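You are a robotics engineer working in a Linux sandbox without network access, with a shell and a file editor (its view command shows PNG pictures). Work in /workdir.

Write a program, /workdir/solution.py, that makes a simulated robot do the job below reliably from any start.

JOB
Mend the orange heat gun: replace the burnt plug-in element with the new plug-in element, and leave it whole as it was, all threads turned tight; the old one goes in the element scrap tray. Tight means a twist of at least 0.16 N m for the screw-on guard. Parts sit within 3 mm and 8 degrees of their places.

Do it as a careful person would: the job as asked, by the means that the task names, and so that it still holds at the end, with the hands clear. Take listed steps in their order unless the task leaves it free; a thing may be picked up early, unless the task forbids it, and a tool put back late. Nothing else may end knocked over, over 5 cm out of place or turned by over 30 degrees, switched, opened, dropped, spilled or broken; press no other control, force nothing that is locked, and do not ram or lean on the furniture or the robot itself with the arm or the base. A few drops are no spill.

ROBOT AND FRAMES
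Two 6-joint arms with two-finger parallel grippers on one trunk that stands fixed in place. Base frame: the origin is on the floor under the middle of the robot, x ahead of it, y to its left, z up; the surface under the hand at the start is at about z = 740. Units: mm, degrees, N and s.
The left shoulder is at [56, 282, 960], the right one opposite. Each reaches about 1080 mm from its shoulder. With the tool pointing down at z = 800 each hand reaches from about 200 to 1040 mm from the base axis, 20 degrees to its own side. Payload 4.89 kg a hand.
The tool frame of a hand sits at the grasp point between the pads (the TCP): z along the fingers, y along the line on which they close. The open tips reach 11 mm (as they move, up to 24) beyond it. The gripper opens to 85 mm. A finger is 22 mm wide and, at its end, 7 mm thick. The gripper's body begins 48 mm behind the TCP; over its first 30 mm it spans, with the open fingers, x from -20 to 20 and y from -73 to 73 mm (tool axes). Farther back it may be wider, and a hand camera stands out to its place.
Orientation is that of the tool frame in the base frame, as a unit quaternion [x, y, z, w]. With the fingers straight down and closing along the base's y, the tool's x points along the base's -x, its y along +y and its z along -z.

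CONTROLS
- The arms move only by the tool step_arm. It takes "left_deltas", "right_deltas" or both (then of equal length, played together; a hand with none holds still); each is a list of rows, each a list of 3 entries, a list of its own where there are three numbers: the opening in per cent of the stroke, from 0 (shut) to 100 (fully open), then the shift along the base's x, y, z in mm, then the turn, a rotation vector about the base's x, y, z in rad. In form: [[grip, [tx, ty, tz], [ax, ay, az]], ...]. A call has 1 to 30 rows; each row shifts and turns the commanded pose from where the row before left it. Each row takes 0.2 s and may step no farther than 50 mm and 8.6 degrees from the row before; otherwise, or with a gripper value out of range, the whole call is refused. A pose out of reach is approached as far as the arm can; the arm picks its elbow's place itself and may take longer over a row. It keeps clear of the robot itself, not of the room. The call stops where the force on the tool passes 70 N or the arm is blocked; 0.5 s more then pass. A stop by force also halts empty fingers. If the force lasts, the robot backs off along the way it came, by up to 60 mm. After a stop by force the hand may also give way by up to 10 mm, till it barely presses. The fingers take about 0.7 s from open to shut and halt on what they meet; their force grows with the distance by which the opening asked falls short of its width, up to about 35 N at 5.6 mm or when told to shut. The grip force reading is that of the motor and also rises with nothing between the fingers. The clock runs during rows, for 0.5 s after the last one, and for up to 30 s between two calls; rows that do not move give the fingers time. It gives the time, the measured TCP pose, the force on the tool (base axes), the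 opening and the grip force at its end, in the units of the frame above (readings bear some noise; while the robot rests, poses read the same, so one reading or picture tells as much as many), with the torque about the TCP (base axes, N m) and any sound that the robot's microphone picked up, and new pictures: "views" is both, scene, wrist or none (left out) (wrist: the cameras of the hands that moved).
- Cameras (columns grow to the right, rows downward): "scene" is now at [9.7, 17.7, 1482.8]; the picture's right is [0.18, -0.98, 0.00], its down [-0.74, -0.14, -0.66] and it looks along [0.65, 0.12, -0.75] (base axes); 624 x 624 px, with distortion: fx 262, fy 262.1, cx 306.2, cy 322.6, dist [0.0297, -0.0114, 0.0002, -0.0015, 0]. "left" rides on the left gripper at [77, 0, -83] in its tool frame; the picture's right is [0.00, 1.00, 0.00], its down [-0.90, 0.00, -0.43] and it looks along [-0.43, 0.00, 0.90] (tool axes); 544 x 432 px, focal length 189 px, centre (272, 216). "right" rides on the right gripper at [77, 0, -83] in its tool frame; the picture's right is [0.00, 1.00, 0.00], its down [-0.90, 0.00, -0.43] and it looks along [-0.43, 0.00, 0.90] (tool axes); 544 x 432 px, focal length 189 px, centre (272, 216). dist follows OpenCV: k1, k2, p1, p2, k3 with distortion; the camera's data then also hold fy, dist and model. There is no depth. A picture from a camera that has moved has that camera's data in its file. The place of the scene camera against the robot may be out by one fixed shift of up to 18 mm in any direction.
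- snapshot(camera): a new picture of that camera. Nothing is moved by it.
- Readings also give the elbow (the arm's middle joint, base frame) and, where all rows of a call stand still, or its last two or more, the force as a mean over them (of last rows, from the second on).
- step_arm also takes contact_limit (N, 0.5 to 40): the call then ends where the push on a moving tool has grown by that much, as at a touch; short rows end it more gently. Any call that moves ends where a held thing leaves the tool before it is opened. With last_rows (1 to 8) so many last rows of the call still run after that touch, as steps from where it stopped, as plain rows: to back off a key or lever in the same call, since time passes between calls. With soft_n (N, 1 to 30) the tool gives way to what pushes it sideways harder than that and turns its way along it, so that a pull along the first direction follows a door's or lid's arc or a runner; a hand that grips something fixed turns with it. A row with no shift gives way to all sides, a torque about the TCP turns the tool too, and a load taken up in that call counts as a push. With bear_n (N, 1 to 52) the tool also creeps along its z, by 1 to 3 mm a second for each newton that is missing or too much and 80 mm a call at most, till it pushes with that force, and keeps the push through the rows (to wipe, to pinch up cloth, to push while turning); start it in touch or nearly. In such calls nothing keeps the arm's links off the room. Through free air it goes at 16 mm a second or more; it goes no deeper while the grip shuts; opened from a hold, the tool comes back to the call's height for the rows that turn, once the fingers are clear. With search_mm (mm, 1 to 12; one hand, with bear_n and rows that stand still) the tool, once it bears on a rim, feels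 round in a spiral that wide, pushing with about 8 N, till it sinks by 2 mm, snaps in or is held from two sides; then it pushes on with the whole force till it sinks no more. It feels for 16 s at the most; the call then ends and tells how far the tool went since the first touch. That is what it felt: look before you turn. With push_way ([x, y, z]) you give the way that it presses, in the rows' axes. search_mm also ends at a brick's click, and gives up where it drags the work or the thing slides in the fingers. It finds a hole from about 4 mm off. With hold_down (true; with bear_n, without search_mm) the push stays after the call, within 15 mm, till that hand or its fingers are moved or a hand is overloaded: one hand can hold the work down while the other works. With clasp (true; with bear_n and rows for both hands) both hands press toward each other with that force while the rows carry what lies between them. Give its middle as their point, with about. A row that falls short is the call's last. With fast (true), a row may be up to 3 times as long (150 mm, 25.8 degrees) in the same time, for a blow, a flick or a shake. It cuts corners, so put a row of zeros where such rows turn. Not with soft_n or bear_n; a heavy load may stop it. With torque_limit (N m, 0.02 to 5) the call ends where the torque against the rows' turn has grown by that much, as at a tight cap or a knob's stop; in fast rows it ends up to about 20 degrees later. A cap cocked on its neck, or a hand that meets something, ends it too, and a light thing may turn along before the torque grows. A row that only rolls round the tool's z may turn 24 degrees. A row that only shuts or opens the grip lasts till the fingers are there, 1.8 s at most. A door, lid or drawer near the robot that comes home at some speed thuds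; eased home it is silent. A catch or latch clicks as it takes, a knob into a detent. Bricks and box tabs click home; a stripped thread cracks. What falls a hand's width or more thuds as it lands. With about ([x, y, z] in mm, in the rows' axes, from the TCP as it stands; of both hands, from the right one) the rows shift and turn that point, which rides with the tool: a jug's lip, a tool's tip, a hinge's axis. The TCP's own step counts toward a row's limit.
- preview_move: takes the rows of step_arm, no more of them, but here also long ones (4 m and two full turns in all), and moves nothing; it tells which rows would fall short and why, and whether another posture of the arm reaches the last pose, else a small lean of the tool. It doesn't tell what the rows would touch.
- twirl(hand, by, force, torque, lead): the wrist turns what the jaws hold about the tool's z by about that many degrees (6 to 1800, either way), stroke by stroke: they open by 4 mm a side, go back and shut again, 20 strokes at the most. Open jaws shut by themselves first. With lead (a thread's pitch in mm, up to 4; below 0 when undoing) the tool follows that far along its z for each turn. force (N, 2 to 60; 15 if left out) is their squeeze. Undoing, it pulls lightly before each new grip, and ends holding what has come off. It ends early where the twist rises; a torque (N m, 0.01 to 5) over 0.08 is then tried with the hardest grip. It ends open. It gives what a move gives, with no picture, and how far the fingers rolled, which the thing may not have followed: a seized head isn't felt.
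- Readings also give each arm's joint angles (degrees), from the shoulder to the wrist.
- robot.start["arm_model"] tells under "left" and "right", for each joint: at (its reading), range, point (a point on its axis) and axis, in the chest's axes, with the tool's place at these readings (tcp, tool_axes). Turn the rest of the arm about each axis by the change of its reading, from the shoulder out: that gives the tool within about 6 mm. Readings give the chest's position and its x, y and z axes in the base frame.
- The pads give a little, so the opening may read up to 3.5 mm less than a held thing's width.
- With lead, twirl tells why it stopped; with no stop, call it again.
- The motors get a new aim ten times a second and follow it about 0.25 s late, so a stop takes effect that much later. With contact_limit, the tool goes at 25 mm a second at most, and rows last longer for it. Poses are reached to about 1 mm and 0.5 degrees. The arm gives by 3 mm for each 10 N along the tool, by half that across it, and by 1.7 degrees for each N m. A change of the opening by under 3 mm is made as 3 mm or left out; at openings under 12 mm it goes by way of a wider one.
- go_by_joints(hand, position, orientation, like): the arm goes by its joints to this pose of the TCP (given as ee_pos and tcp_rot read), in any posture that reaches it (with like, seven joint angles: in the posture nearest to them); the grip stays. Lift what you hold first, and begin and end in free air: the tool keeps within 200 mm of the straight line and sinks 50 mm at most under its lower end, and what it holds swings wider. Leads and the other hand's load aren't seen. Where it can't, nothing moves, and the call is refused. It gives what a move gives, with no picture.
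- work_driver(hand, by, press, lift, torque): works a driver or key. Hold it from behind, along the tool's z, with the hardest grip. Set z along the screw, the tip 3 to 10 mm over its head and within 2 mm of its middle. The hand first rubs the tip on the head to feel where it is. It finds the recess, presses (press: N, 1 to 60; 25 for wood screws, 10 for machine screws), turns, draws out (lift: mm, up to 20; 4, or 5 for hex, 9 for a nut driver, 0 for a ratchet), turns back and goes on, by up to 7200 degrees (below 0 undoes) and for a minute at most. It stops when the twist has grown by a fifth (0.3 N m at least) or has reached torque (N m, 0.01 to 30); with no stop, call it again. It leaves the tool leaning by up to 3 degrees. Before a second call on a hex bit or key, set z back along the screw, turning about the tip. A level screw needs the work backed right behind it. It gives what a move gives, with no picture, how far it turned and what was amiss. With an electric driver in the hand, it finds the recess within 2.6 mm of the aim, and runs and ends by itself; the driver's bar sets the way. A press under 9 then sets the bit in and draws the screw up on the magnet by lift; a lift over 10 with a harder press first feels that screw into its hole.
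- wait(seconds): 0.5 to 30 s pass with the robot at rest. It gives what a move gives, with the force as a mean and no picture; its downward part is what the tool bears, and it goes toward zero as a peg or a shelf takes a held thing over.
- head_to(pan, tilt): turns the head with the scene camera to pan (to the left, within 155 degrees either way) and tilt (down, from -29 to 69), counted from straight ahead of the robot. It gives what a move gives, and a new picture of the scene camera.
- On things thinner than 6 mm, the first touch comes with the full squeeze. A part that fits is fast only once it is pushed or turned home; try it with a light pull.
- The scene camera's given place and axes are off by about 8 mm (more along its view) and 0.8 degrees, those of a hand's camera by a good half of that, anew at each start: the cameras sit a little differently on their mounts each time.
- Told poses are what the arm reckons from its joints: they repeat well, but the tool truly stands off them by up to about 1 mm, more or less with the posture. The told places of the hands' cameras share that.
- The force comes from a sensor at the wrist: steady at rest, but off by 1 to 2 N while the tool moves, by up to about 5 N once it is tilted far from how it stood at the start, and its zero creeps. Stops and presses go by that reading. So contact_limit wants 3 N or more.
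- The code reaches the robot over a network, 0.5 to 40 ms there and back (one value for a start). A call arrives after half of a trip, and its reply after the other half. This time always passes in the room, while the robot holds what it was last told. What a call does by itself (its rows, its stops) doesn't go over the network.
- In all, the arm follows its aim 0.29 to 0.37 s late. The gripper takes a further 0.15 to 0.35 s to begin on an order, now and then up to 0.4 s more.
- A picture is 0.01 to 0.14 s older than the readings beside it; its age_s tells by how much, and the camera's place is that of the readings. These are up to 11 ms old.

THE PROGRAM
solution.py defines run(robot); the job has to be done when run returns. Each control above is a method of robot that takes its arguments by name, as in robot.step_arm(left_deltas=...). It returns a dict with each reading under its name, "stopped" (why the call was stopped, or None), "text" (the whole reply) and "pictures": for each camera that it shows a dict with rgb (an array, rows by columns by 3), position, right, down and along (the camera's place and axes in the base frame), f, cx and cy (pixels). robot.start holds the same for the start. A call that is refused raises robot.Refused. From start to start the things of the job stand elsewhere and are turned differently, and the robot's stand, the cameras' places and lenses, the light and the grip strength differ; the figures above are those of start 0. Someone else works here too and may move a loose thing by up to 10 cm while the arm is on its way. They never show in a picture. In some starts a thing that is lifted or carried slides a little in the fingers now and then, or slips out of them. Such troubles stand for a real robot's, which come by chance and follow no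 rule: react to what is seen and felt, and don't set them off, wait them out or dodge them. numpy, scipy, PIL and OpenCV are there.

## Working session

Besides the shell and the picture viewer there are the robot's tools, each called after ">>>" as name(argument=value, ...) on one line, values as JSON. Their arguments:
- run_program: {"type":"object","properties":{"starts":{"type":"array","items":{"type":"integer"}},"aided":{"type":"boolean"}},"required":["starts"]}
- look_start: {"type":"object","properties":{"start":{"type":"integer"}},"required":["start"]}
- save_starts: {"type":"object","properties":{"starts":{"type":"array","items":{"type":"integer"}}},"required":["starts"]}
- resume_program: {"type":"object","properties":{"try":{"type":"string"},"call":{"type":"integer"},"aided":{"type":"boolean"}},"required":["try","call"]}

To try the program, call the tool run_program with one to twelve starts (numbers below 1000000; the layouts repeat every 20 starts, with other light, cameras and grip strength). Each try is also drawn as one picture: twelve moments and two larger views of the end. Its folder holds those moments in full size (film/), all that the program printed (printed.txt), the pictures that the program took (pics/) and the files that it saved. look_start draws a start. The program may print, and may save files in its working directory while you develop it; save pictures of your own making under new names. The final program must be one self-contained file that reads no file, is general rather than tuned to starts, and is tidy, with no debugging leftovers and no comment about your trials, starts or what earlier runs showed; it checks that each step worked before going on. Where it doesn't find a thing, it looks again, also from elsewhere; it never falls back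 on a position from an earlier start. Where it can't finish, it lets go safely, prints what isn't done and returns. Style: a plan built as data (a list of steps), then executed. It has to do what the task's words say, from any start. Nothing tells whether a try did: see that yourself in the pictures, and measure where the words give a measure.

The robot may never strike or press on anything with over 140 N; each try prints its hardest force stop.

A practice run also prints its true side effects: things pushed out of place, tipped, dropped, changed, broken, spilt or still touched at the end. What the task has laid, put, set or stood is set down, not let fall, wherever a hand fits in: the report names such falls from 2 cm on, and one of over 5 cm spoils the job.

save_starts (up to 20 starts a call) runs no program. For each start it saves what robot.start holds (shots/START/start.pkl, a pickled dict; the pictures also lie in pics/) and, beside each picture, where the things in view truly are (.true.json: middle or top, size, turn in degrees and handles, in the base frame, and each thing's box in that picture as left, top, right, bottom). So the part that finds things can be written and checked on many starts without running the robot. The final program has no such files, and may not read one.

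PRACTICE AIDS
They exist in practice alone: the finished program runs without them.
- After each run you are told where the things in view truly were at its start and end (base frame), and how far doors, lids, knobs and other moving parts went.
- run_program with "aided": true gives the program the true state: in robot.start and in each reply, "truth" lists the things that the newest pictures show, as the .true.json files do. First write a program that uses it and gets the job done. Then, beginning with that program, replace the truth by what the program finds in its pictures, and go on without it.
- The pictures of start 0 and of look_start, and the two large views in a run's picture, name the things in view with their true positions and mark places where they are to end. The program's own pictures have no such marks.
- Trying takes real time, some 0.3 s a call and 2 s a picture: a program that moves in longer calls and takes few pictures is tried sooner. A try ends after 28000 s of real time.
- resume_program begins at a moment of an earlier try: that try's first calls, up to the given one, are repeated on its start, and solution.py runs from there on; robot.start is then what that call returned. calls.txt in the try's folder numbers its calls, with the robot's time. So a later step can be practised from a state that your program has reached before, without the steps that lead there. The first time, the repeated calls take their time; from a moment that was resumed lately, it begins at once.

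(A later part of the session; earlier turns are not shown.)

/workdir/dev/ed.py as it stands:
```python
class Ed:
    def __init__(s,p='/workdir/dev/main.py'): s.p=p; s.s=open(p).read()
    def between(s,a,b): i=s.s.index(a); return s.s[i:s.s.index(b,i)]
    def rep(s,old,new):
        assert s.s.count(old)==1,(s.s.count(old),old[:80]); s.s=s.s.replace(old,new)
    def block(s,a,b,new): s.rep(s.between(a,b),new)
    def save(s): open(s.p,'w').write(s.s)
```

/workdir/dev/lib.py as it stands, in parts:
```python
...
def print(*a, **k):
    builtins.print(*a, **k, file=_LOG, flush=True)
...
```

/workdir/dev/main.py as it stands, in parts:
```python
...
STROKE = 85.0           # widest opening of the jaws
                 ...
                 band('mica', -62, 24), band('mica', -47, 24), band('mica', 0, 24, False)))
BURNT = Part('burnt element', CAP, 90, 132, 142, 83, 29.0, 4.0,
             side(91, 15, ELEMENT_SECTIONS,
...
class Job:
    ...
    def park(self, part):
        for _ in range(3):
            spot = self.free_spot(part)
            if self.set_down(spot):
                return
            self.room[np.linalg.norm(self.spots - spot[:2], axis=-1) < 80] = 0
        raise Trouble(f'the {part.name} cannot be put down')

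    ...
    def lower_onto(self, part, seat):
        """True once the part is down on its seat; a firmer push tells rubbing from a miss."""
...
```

View /workdir/pics/m.png

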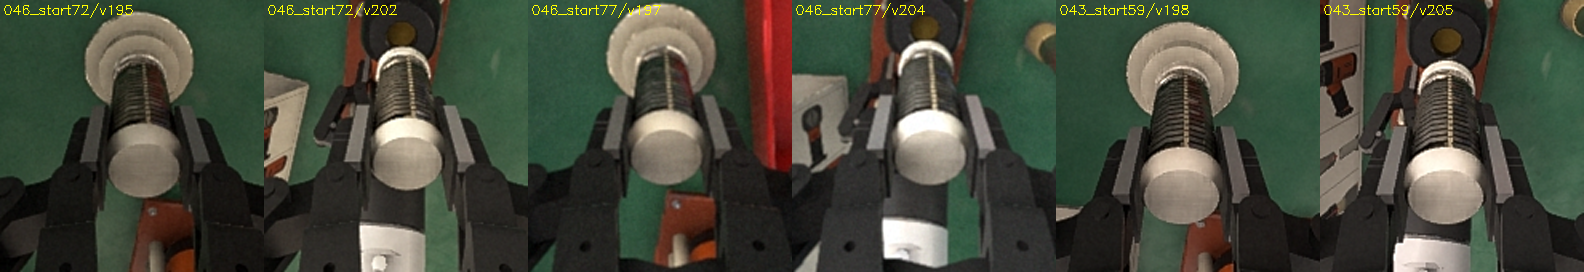

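```bash
cd /workdir; sed -i "s/CAP, 90, 132, 142, 83, 29.0, 4.0,/CAP, 90, 132, 142, 83, 29.0, 6.5,/" dev/main.py; grep -n "29.0, 6.5" dev/main.py; python3 - <<'E'
import ast,re,collections
s=open('/workdir/dev/main.py').read(); t=ast.parse(s)
names=set()
for n in ast.walk(t):
    if isinstance(n,(ast.FunctionDef,ast.ClassDef)): names.add(n.name)
    if isinstance(n,ast.Name) and isinstance(n.ctx,ast.Store): names.add(n.id)
    if isinstance(n,ast.Attribute) and isinstance(n.ctx,ast.Store): names.add(n.attr)
    if isinstance(n,ast.arg): names.add(n.arg)
print('used once:',[n for n in names if len(re.findall(r'\b'+n+r'\b',s))<2])
print(re.findall(r'open\(|truth|pickle|imwrite|print\(.*',s))
E
sed -n '885,1112p' dev/main.py
```

```text
202:BURNT = Part('burnt element', CAP, 90, 132, 142, 83, 29.0, 6.5,
205:NEW = Part('new element', CAP, 90, 132, 142, 83, 29.0, 6.5,
used once: ['run']
["print(f'While letting go: {trouble}')", "print(f'Could not {words}: {trouble}.')", "print('Not done: ' + '; '.join(step[0] for step in PLAN[index:]) + '.')", "print('The heat gun is mended.')"]
        """Grip the part that stands at the pose; False if it is no longer there."""
        hand = self.right
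        rotation = tool(heading, self.lean)
        target = self.grip_point(part, pose, rotation)
        hand.opening = part.width + 24
        hand.settle([*target[:2], pose[Z] + 26], rotation)
        seen = self.sight(part.shape, pose, 6)
        if not seen or distance(seen[1], pose) > 3 or hand.move(target, rotation, touch=5):
            hand.move_z(pose[Z] + HOVER)
            return False
        hand.settle(target, rotation)
        if not self.close_on(part, pose):
            self.release(part)
            return False
        self.note_hold()
        return True

    def note_hold(self):
        """See where the jaws have put the part, and keep its look to compare with."""
        hand, hold, view = self.right, self.hold, self.look()
        shape, seen = hold.part.shape, self.held_pose()
        if not shape.round:
            seen = view.search(shape, seen, 2.5, np.arange(-10, 11, 2.5))[1]
        seen = self.fit_in_hand(view, seen)
        if view.support(shape, seen) > 0.5:
            self.jaw_offsets.append(np.clip((seen[:3] - hand.position) @ hand.rotation[:, 1], -2.5, 2.5))
            hold.top[Y] = self.jaw_offset
            hold.spin = seen[HEADING] - self.hand_heading()
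        hold.patch = view.patch(self.nearest_edge(), 9, 13)

    def fit_in_hand(self, view, pose):
        shape = self.hold.part.shape
        return fit([view], shape, pose, (X, Y, Z, TILT) if shape in (RIM, BORE) else (X, Y))

    def nearest_edge(self):
        """The point of the held part's solid top that is nearest to the camera."""
        pose = self.held_pose()
        if self.hold.part is NOZZLE:
            return pose[:3] + turn('z', pose[HEADING] - HALF_FACET) @ [24, 0, 0]
        return pose[:3] + turn('z', self.hand_heading()) @ [13, 0, 0]

    def check_grip(self):
        if self.right.width < self.hold.part.width - 8:
            raise Dropped('the part is no longer in the hand')

    def check_hold(self, slide=0):
        """Look at the part in the hand; True if it sits as it was gripped. A ring may have slid that far down."""
        self.check_grip()
        view, shape, pose = self.look(), self.hold.part.shape, self.held_pose()
        if shape in (RIM, BORE):
            shifts = np.mgrid[-3:4, -3:4, -slide - 2:4].reshape(3, -1).T
            pose[:3] += shifts[view.scores(shape, pose, shifts).argmax()]
            pose = self.fit_in_hand(view, pose)
            return view.support(shape, pose) > 0.55 and abs(pose[TILT]) < 5
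        window = view.patch(self.nearest_edge(), 12, 38)
        likeness = cv2.matchTemplate(window, self.hold.patch, cv2.TM_CCOEFF_NORMED).max(1)
        return likeness.max() > 0.6 and abs(likeness.argmax() - len(likeness) // 2) <= 3

    def release(self, part):
        hand = self.right
        hand.set_opening(part.width + 22)
        self.hold = None
        hand.move_z(hand.position[Z] + part.height - part.grip + HOVER)

    def carry_to(self, pose, over=0.0):
        """Bring the held part over the pose, clear of what stands that much higher than its foot."""
        position, rotation = self.hand_for(pose)
        position[Z] = min(position[Z] + over + CLEARANCE, self.ceiling)
        self.go(position, rotation)

    def set_down(self, pose):
        """Stand the held part at the pose and see that it stays; False if something is in the way.

        A part that has slid in the fingers meets the surface early, too.
        """
        hand, part = self.right, self.hold.part
        self.carry_to(pose)
        self.check_grip()
        position, rotation = self.hand_for(pose)
        touched = hand.move(position - 12 * UP, rotation, touch=4)
        if not touched or (hand.position[Z] > position[Z] + 18 and self.check_hold()):
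            hand.move_z(position[Z] + CLEARANCE)
            self.check_grip()
            return False
        self.release(part)
        self.places[part] = pose
        seen = self.sight(part.shape, pose, 25, range(-12, 13, 3))
        self.places[part] = seen[1] if seen else self.locate(part)
        return True

    def park(self, part):
        for _ in range(3):
            spot = self.free_spot(part)
            if self.set_down(spot):
                return
            self.room[np.linalg.norm(self.spots - spot[:2], axis=-1) < 80] = 0
        raise Trouble(f'the {part.name} cannot be put down')

    def pick_up(self, part):
        """Grip a part that stands loose, with the hand square to it."""
        for _ in range(6):
            pose = self.locate(part)
            if self.grasp(part, pose, self.grip_heading(part, pose)):
                self.right.move_z(self.right.position[Z] + 40)
                if abs(self.hold.spin) < 20:
                    return
                self.park(part)
        raise Trouble(f'the {part.name} cannot be gripped')

    # ---- fetching what has slipped out

    def find_dropped(self, part):
        """A part that has slipped out is back on the gun, or somewhere on the bench."""
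        near = self.right.position
        self.hold = None
        self.right.set_opening(STROKE)
        if distance(near, self.axis) > 60 or not self.is_on_gun(part):
            self.places[part] = self.retrieve(part, near)

    def is_on_gun(self, part):
        """The guard is known to be there by its hiding the sleeve."""
        self.hover(self.axis, self.ceiling)
        if part is GUARD:
            return self.look().search(SLEEVE, self.on_gun(SLEEVE_TOP), 4)[0] < 0
        guesses = (self.on_gun(part.seat + part.height + raised) for raised in (0, 8, 16))
        return any(self.sight(part.shape, guess, 12, range(-88, 89, 4)) for guess in guesses)

    def retrieve(self, part, near):
        """The pose of a part that has gone astray near a point; if it has fallen over, it is stood up first."""
        self.places.pop(part, None)
        for _ in range(6):
            self.right.opening = STROKE
            standing = np.array([*near[:2], self.bench + part.height, self.heading, 0.0])
            pose = self.seek(part.shape, standing, 150, self.taken(part))
            if pose is not None:
                return pose
            upturned = part.foot and self.seek(part.foot, standing, 150, self.taken(part))
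            with suppress(Dropped):
                if upturned is None:
                    self.stand_up(part, self.find_lying(part, near))
                else:
                    self.lay_down(part, upturned)
            near = self.right.position
        raise Trouble(f'the {part.name} cannot be stood up')

    def find_lying(self, part, near):
        """Search the bench from high up, and check each find from straight above."""
        middle, mistaken = self.gun_frame(-130, -150, 0), self.taken(part)
        for station in (near[:2] + (0, 70), *(middle[:2] + [(-40, 50), (-60, 250), (0, -180), (170, 0)])):
            if self.hover(station, self.ceiling):
                view = self.look()
                for _ in range(3):
                    score, pose = view.search(part.side.shape, np.array([*middle, 0, 0]), 430,
                                              range(0, 360, 20), 7, mistaken)
                    if score < 0.52:
                        break
                    seen = self.look_down_on(part, pose)
                    if seen is not None:
                        return seen
                    mistaken.append(pose)
        raise Trouble(f'the {part.name} is not to be seen')

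    def look_down_on(self, part, guess):
        """The pose of a part that lies near the guess, or None."""
        under_camera = turn('z', self.heading)[:2, 0] * 77
        for side in ((0, 0), (-70, 0), (-30, -90)):
            if self.hover(guess[:2] - under_camera + side, self.bench + 190):
                score, pose = self.look().search_colours(part.side.shape, guess, 60, range(0, 360, 8), 2.5)
                return pose if score > 0.8 else None
        return None

    def take_fallen(self, part, place, height, headings, lean=0.0):
        """Grip a fallen part across its axis and lift it; gives the one of the headings that had most room."""
        hand, opening = self.right, part.width + 26
        middle = np.array([*place[:2], self.bench + height])
        heading = max(headings, key=lambda way: (suits_wrist(way), self.clearance(middle, tool(way, lean), opening)))
        rotation = tool(heading, lean)
        target = middle + rotation @ [0, -self.jaw_offset, max(LOWEST - height, 0) / rotation[Z, 2]]
        hand.opening = opening
        self.go(target + 70 * UP, rotation)
        if hand.move(target, touch=5):
            hand.move_z(hand.position[Z] + 6)
        hand.set_opening(0)
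        held = -4 < hand.width - part.width < 13
        if not held:
            hand.set_opening(opening)
        hand.move_z(self.bench + 150)
        if not held or hand.width < part.width - 8:
            raise Dropped(f'the {part.name} is not in the hand')
        return heading

    def leave_on_bench(self):
        """Lower what is held till it touches, and let go of it."""
        hand = self.right
        hand.move_z(self.bench, touch=4)
        hand.set_opening(STROKE)
        hand.move_z(hand.position[Z] + 110)

    def swing_onto(self, spot, lean):
        """Swing what is held by leaning the hand to the right, and leave it on the spot."""
        hand = self.right
        hand.move([*spot[:2], self.bench + 150], tool(90, -lean))
        self.leave_on_bench()
        hand.move(hand.aim, tool(90))

    def lay_down(self, part, pose):
        """Tip a part that stands on its head onto its side."""
        spot = self.free_spot(part, lane=200)
        self.take_fallen(part, pose, part.height - 10, range(120, 300, 30))
        self.go(np.array([*spot[:2], self.bench + 150]), tool(90))
        self.swing_onto(spot, 60)

    def stand_up(self, part, pose):
        """Lay the part out with its top to the right, grip it from that side and swing it upright."""
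        spot, lying = self.free_spot(part, lane=200), part.side
        heading = self.take_fallen(part, pose, lying.rest, pose[HEADING] + [0, 180])
        self.go(np.array([*spot[:2], self.bench + 150]), tool(heading - pose[HEADING] - 90))
        self.leave_on_bench()
        pose = self.look_down_on(part, spot)
        if pose is not None:
            self.take_fallen(part, pose, lying.rest, [pose[HEADING]], 38)
            self.swing_onto(spot, min(lying.tilt - 38, 60))

    # ---- taking apart

    def remove(self, part, take_off, put_away):
        """Take the part off the gun and put it away; fetch it again if it slips out."""
        for _ in range(5):
```

```bash
cd /workdir; cat > /tmp/e.py <<'E'
import sys; sys.path.insert(0,'/workdir/dev')
from ed import Ed
e=Ed()
e.rep('''        near = self.right.position
        self.hold = None
''','''        print(f'The {part.name} has slipped out of the fingers.')
        near = self.right.position
        self.hold = None
''')
e.rep('''        self.places.pop(part, None)
        for _ in range(6):
            self.right.opening = STROKE
''','''        print(f'Looking for the {part.name} on the bench.')
        self.places.pop(part, None)
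        for _ in range(6):
            self.right.opening = STROKE
''')
e.rep('''self.lower_onto(part, seat)):
                    self.park(part)
''','''self.lower_onto(part, seat)):
                    print(f'Putting the {part.name} down to grip it afresh.')
                    self.park(part)
''')
e.save()
E
python3 /tmp/e.py; cp dev/main.py dev/main_v11.py; cp dev/main.py solution.py; python3 -c "import ast;ast.parse(open('solution.py').read());print('ok')"; md5sum solution.py
```

```text
ok
416cffb5c39e894532bf9b5fb6bd0cc3  solution.py
```

>>> run_program(starts=[82,83,84,85,86,87,88,89,90,91])

```text
start 82: the program ran to its end; ended at 416 s after 567 calls; force stops 0; side effects: none; picture: runs/047_start82/film.png
truly, at the start (base frame, mm): flanged outlet tube middle [600.0, 120.0, 931.0], turned -90.0 degrees; new plug-in element middle [680.0, -50.0, 788.0], turned -90.0 degrees; screw-on guard middle [600.0, 120.0, 899.0], turned -90.0 degrees; wide nozzle middle [600.0, 120.0, 991.0], turned -90.0 degrees; element scrap tray top [515.0, -209.0, 744.0], turned -98.0 degrees; stripped gun body middle [600.0, 185.0, 815.0], turned -90.0 degrees; hot end leaflet middle [791.0, 304.0, 873.0], turned -85.0 degrees
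truly, at the end (base frame, mm): flanged outlet tube middle [598.0, 119.0, 931.0], turned -90.0 degrees; new plug-in element middle [680.0, -50.0, 788.0], turned -90.0 degrees; screw-on guard middle [599.0, 120.0, 899.0], turned -90.0 degrees; wide nozzle middle [231.0, 128.0, 754.0], turned 1.0 degrees; element scrap tray top [515.0, -209.0, 744.0], turned -98.0 degrees; stripped gun body middle [599.0, 185.0, 815.0], turned -90.0 degrees; hot end leaflet middle [791.0, 304.0, 873.0], turned -85.0 degrees; element scrap tray middle [515.0, -209.0, 757.0], turned -98.0 degrees; guide pillar middle [605.0, 645.0, 777.0], turned -90.0 degrees
The nozzle has slipped out of the fingers.
Looking for the nozzle on the bench.
Could not pull the nozzle off: the nozzle is not to be seen.
Not done: pull the nozzle off; unscrew the guard; lift the tube and its sleeve off; pull the burnt element out and scrap it; plug the new element in; put the tube and its sleeve back; screw the guard on tight; push the nozzle on; let go of the gun; check the gun; take the hands away.

start 83: the program ran to its end; ended at 623 s after 485 calls; force stops 0; side effects: none; picture: runs/047_start83/film.png
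truly, at the start (base frame, mm): flanged outlet tube middle [600.0, 170.0, 931.0], turned -90.0 degrees; new plug-in element middle [680.0, 0.0, 788.0], turned -90.0 degrees; screw-on guard middle [600.0, 170.0, 899.0], turned -90.0 degrees; wide nozzle middle [600.0, 170.0, 991.0], turned -90.0 degrees; element scrap tray top [514.0, -15.0, 744.0], turned -77.0 degrees; stripped gun body middle [600.0, 235.0, 815.0], turned -90.0 degrees; element scrap tray middle [514.0, -15.0, 757.0], turned -77.0 degrees
truly, at the end (base frame, mm): flanged outlet tube middle [362.0, -38.0, 789.0], turned -91.0 degrees; new plug-in element middle [600.0, 169.0, 917.0], turned -90.0 degrees; screw-on guard middle [362.0, -38.0, 767.0], turned -92.0 degrees; wide nozzle middle [365.0, 95.0, 769.0], turned -91.0 degrees; burnt plug-in element middle [515.0, -16.0, 789.0], turned -90.0 degrees; element scrap tray top [514.0, -15.0, 744.0], turned -77.0 degrees; stripped gun body middle [601.0, 234.0, 815.0], turned -90.0 degrees; hot end leaflet middle [808.0, 394.0, 873.0], turned -87.0 degrees; element scrap tray middle [514.0, -15.0, 757.0], turned -77.0 degrees; guide pillar middle [605.0, 695.0, 777.0], turned -90.0 degrees
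Putting the guard down to grip it afresh.
Looking for the guard on the bench.
Looking for the guard on the bench.
Looking for the guard on the bench.
Looking for the guard on the bench.
Looking for the guard on the bench.
Looking for the guard on the bench.
Looking for the guard on the bench.
Could not screw the guard on tight: the views of the guard do not agree.
Not done: screw the guard on tight; push the nozzle on; let go of the gun; check the gun; take the hands away.

start 84: the program ran to its end; ended at 636 s after 363 calls; force stops 0; side effects: none; picture: runs/047_start84/film.png
truly, at the start (base frame, mm): flanged outlet tube middle [600.0, 70.0, 931.0], turned -90.0 degrees; new plug-in element middle [680.0, -100.0, 788.0], turned -90.0 degrees; screw-on guard middle [600.0, 70.0, 899.0], turned -90.0 degrees; wide nozzle middle [600.0, 70.0, 991.0], turned -90.0 degrees; element scrap tray top [566.0, -277.0, 744.0], turned -120.0 degrees; stripped gun body middle [600.0, 135.0, 815.0], turned -90.0 degrees
truly, at the end (base frame, mm): flanged outlet tube middle [599.0, 70.0, 931.0], turned -92.0 degrees; screw-on guard middle [599.0, 70.0, 900.0], turned -91.0 degrees; wide nozzle middle [599.0, 70.0, 991.0], turned -93.0 degrees; burnt plug-in element middle [564.0, -278.0, 789.0], turned -91.0 degrees; element scrap tray top [566.0, -277.0, 744.0], turned -120.0 degrees; stripped gun body middle [599.0, 135.0, 815.0], turned -90.0 degrees; hot end leaflet middle [808.0, 470.0, 873.0], turned -108.0 degrees; guide pillar middle [605.0, 595.0, 777.0], turned -90.0 degrees; element scrap tray middle [566.0, -277.0, 757.0], turned -120.0 degrees
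The heat gun is mended.

start 85: the program ran to its end; ended at 648 s after 368 calls; force stops 0; side effects: none; picture: runs/047_start85/film.png
truly, at the start (base frame, mm): flanged outlet tube middle [600.0, 220.0, 931.0], turned -90.0 degrees; new plug-in element middle [680.0, 50.0, 788.0], turned -90.0 degrees; screw-on guard middle [600.0, 220.0, 899.0], turned -90.0 degrees; wide nozzle middle [600.0, 220.0, 991.0], turned -90.0 degrees; element scrap tray top [504.0, 18.0, 744.0], turned -84.0 degrees; stripped gun body middle [600.0, 285.0, 815.0], turned -90.0 degrees
truly, at the end (base frame, mm): flanged outlet tube middle [601.0, 219.0, 931.0], turned -90.0 degrees; new plug-in element middle [601.0, 220.0, 917.0], turned -90.0 degrees; screw-on guard middle [601.0, 220.0, 899.0], turned -93.0 degrees; wide nozzle middle [601.0, 219.0, 991.0], turned -91.0 degrees; burnt plug-in element middle [503.0, 18.0, 789.0], turned -90.0 degrees; element scrap tray top [504.0, 18.0, 744.0], turned -84.0 degrees; stripped gun body middle [601.0, 285.0, 815.0], turned -90.0 degrees; hot end leaflet middle [792.0, 549.0, 873.0], turned -93.0 degrees; element scrap tray middle [504.0, 18.0, 757.0], turned -84.0 degrees; guide pillar middle [605.0, 745.0, 777.0], turned -90.0 degrees
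The heat gun is mended.

start 86: the program ran to its end; ended at 666 s after 379 calls; force stops 0; side effects: none; picture: runs/047_start86/film.png
truly, at the start (base frame, mm): flanged outlet tube middle [650.0, 170.0, 931.0], turned -90.0 degrees; new plug-in element middle [730.0, 0.0, 788.0], turned -90.0 degrees; screw-on guard middle [650.0, 170.0, 899.0], turned -90.0 degrees; wide nozzle middle [650.0, 170.0, 991.0], turned -90.0 degrees; element scrap tray top [553.0, -8.0, 744.0], turned -55.0 degrees
truly, at the end (base frame, mm): flanged outlet tube middle [649.0, 170.0, 931.0], turned -90.0 degrees; new plug-in element middle [649.0, 170.0, 917.0], turned -90.0 degrees; screw-on guard middle [649.0, 170.0, 900.0], turned -88.0 degrees; wide nozzle middle [649.0, 170.0, 991.0], turned -91.0 degrees; burnt plug-in element middle [554.0, -8.0, 789.0], turned -90.0 degrees; element scrap tray top [553.0, -8.0, 744.0], turned -55.0 degrees; stripped gun body middle [649.0, 235.0, 815.0], turned -90.0 degrees; hot end leaflet middle [897.0, 420.0, 873.0], turned -90.0 degrees; element scrap tray middle [553.0, -8.0, 757.0], turned -55.0 degrees; guide pillar middle [655.0, 695.0, 777.0], turned -90.0 degrees
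The heat gun is mended.

start 87: the program ran to its end; ended at 641 s after 359 calls; force stops 0; side effects: none; picture: runs/047_start87/film.png
truly, at the start (base frame, mm): flanged outlet tube middle [600.0, 70.0, 931.0], turned -90.0 degrees; new plug-in element middle [680.0, -100.0, 788.0], turned -90.0 degrees; screw-on guard middle [600.0, 70.0, 899.0], turned -90.0 degrees; wide nozzle middle [600.0, 70.0, 991.0], turned -90.0 degrees; element scrap tray top [563.0, -222.0, 744.0], turned -67.0 degrees; element scrap tray middle [563.0, -222.0, 757.0], turned -67.0 degrees; stripped gun body middle [600.0, 135.0, 815.0], turned -90.0 degrees
truly, at the end (base frame, mm): flanged outlet tube middle [600.0, 70.0, 931.0], turned -93.0 degrees; new plug-in element middle [601.0, 70.0, 917.0], turned -90.0 degrees; screw-on guard middle [601.0, 70.0, 899.0], turned -95.0 degrees; wide nozzle middle [600.0, 70.0, 991.0], turned -91.0 degrees; burnt plug-in element middle [564.0, -222.0, 789.0], turned -90.0 degrees; element scrap tray top [563.0, -222.0, 744.0], turned -67.0 degrees; stripped gun body middle [601.0, 135.0, 815.0], turned -90.0 degrees; hot end leaflet middle [881.0, 285.0, 873.0], turned -91.0 degrees; element scrap tray middle [563.0, -222.0, 757.0], turned -67.0 degrees; guide pillar middle [605.0, 595.0, 777.0], turned -90.0 degrees
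The heat gun is mended.

start 88: the program ran to its end; ended at 657 s after 371 calls; force stops 0; side effects: none; picture: runs/047_start88/film.png
truly, at the start (base frame, mm): flanged outlet tube middle [650.0, 170.0, 931.0], turned -90.0 degrees; new plug-in element middle [730.0, 0.0, 788.0], turned -90.0 degrees; screw-on guard middle [650.0, 170.0, 899.0], turned -90.0 degrees; wide nozzle middle [650.0, 170.0, 991.0], turned -90.0 degrees; element scrap tray top [574.0, -167.0, 744.0], turned -83.0 degrees; stripped gun body middle [650.0, 235.0, 815.0], turned -90.0 degrees
truly, at the end (base frame, mm): flanged outlet tube middle [650.0, 170.0, 931.0], turned -90.0 degrees; new plug-in element middle [650.0, 170.0, 917.0], turned -93.0 degrees; screw-on guard middle [650.0, 170.0, 900.0], turned -92.0 degrees; wide nozzle middle [650.0, 170.0, 991.0], turned -90.0 degrees; burnt plug-in element middle [573.0, -169.0, 789.0], turned -92.0 degrees; element scrap tray top [574.0, -167.0, 744.0], turned -83.0 degrees; stripped gun body middle [650.0, 235.0, 815.0], turned -90.0 degrees; hot end leaflet middle [864.0, 316.0, 873.0], turned -70.0 degrees; element scrap tray middle [574.0, -167.0, 757.0], turned -83.0 degrees; guide pillar middle [655.0, 695.0, 777.0], turned -90.0 degrees
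The heat gun is mended.

start 89: the program ran to its end; ended at 642 s after 365 calls; force stops 0; side effects: none; picture: runs/047_start89/film.png
truly, at the start (base frame, mm): flanged outlet tube middle [650.0, 120.0, 931.0], turned -90.0 degrees; new plug-in element middle [730.0, -50.0, 788.0], turned -90.0 degrees; screw-on guard middle [650.0, 120.0, 899.0], turned -90.0 degrees; wide nozzle middle [650.0, 120.0, 991.0], turned -90.0 degrees; element scrap tray top [558.0, -156.0, 744.0], turned -61.0 degrees; stripped gun body middle [650.0, 185.0, 815.0], turned -90.0 degrees; element scrap tray middle [558.0, -156.0, 757.0], turned -61.0 degrees
truly, at the end (base frame, mm): flanged outlet tube middle [650.0, 120.0, 931.0], turned -90.0 degrees; new plug-in element middle [651.0, 120.0, 917.0], turned -90.0 degrees; screw-on guard middle [651.0, 120.0, 900.0], turned -90.0 degrees; wide nozzle middle [650.0, 120.0, 991.0], turned -91.0 degrees; burnt plug-in element middle [558.0, -157.0, 789.0], turned -90.0 degrees; element scrap tray top [558.0, -156.0, 744.0], turned -61.0 degrees; stripped gun body middle [651.0, 185.0, 815.0], turned -90.0 degrees; hot end leaflet middle [883.0, 320.0, 873.0], turned -80.0 degrees; element scrap tray middle [558.0, -156.0, 757.0], turned -61.0 degrees; guide pillar middle [655.0, 645.0, 777.0], turned -90.0 degrees
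The heat gun is mended.

start 90: the program ran to its end; ended at 324 s after 151 calls; force stops 0; side effects: none; picture: runs/047_start90/film.png
truly, at the start (base frame, mm): flanged outlet tube middle [650.0, 70.0, 931.0], turned -90.0 degrees; new plug-in element middle [730.0, -100.0, 788.0], turned -90.0 degrees; screw-on guard middle [650.0, 70.0, 899.0], turned -90.0 degrees; wide nozzle middle [650.0, 70.0, 991.0], turned -90.0 degrees; element scrap tray top [634.0, -241.0, 744.0], turned -117.0 degrees; stripped gun body middle [650.0, 135.0, 815.0], turned -90.0 degrees
truly, at the end (base frame, mm): flanged outlet tube middle [649.0, 69.0, 931.0], turned -90.0 degrees; mica sleeve middle [649.0, 69.0, 902.0], turned -90.0 degrees; new plug-in element middle [730.0, -100.0, 788.0], turned -90.0 degrees; screw-on guard middle [495.0, 105.0, 767.0], turned -94.0 degrees; wide nozzle middle [425.0, 0.0, 769.0], turned -94.0 degrees; element scrap tray top [634.0, -241.0, 744.0], turned -117.0 degrees; stripped gun body middle [650.0, 134.0, 815.0], turned -90.0 degrees; hot end leaflet middle [845.0, 410.0, 873.0], turned -80.0 degrees; element scrap tray middle [634.0, -241.0, 757.0], turned -117.0 degrees; guide pillar middle [655.0, 595.0, 777.0], turned -90.0 degrees
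Could not unscrew the guard: the guard cannot be put down.
Not done: unscrew the guard; lift the tube and its sleeve off; pull the burnt element out and scrap it; plug the new element in; put the tube and its sleeve back; screw the guard on tight; push the nozzle on; let go of the gun; check the gun; take the hands away.

start 91: the program ran to its end; ended at 638 s after 376 calls; force stops 0; side effects: none; picture: runs/047_start91/film.png
truly, at the start (base frame, mm): flanged outlet tube middle [600.0, 120.0, 931.0], turned -90.0 degrees; new plug-in element middle [680.0, -50.0, 788.0], turned -90.0 degrees; screw-on guard middle [600.0, 120.0, 899.0], turned -90.0 degrees; wide nozzle middle [600.0, 120.0, 991.0], turned -90.0 degrees; element scrap tray top [480.0, -143.0, 744.0], turned -96.0 degrees
truly, at the end (base frame, mm): flanged outlet tube middle [601.0, 120.0, 931.0], turned -92.0 degrees; new plug-in element middle [601.0, 121.0, 917.0], turned -90.0 degrees; screw-on guard middle [601.0, 121.0, 899.0], turned -93.0 degrees; wide nozzle middle [601.0, 120.0, 991.0], turned -93.0 degrees; burnt plug-in element middle [481.0, -143.0, 789.0], turned -90.0 degrees; element scrap tray top [480.0, -143.0, 744.0], turned -96.0 degrees; stripped gun body middle [601.0, 186.0, 815.0], turned -90.0 degrees; hot end leaflet middle [831.0, 323.0, 873.0], turned -84.0 degrees; element scrap tray middle [480.0, -143.0, 757.0], turned -96.0 degrees; guide pillar middle [605.0, 645.0, 777.0], turned -90.0 degrees
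Looking for the guard on the bench.
The heat gun is mended.
```

```bash
cd /workdir; md5sum solution.py dev/main.py; ls runs | tail -15; wc -l dev/main.py
```

```text
416cffb5c39e894532bf9b5fb6bd0cc3  solution.py
416cffb5c39e894532bf9b5fb6bd0cc3  dev/main.py
046_start77
046_start78
046_start79
046_start80
046_start81
047_start82
047_start83
047_start84
047_start85
047_start86
047_start87
047_start88
047_start89
047_start90
047_start91
1346 dev/main.py
```

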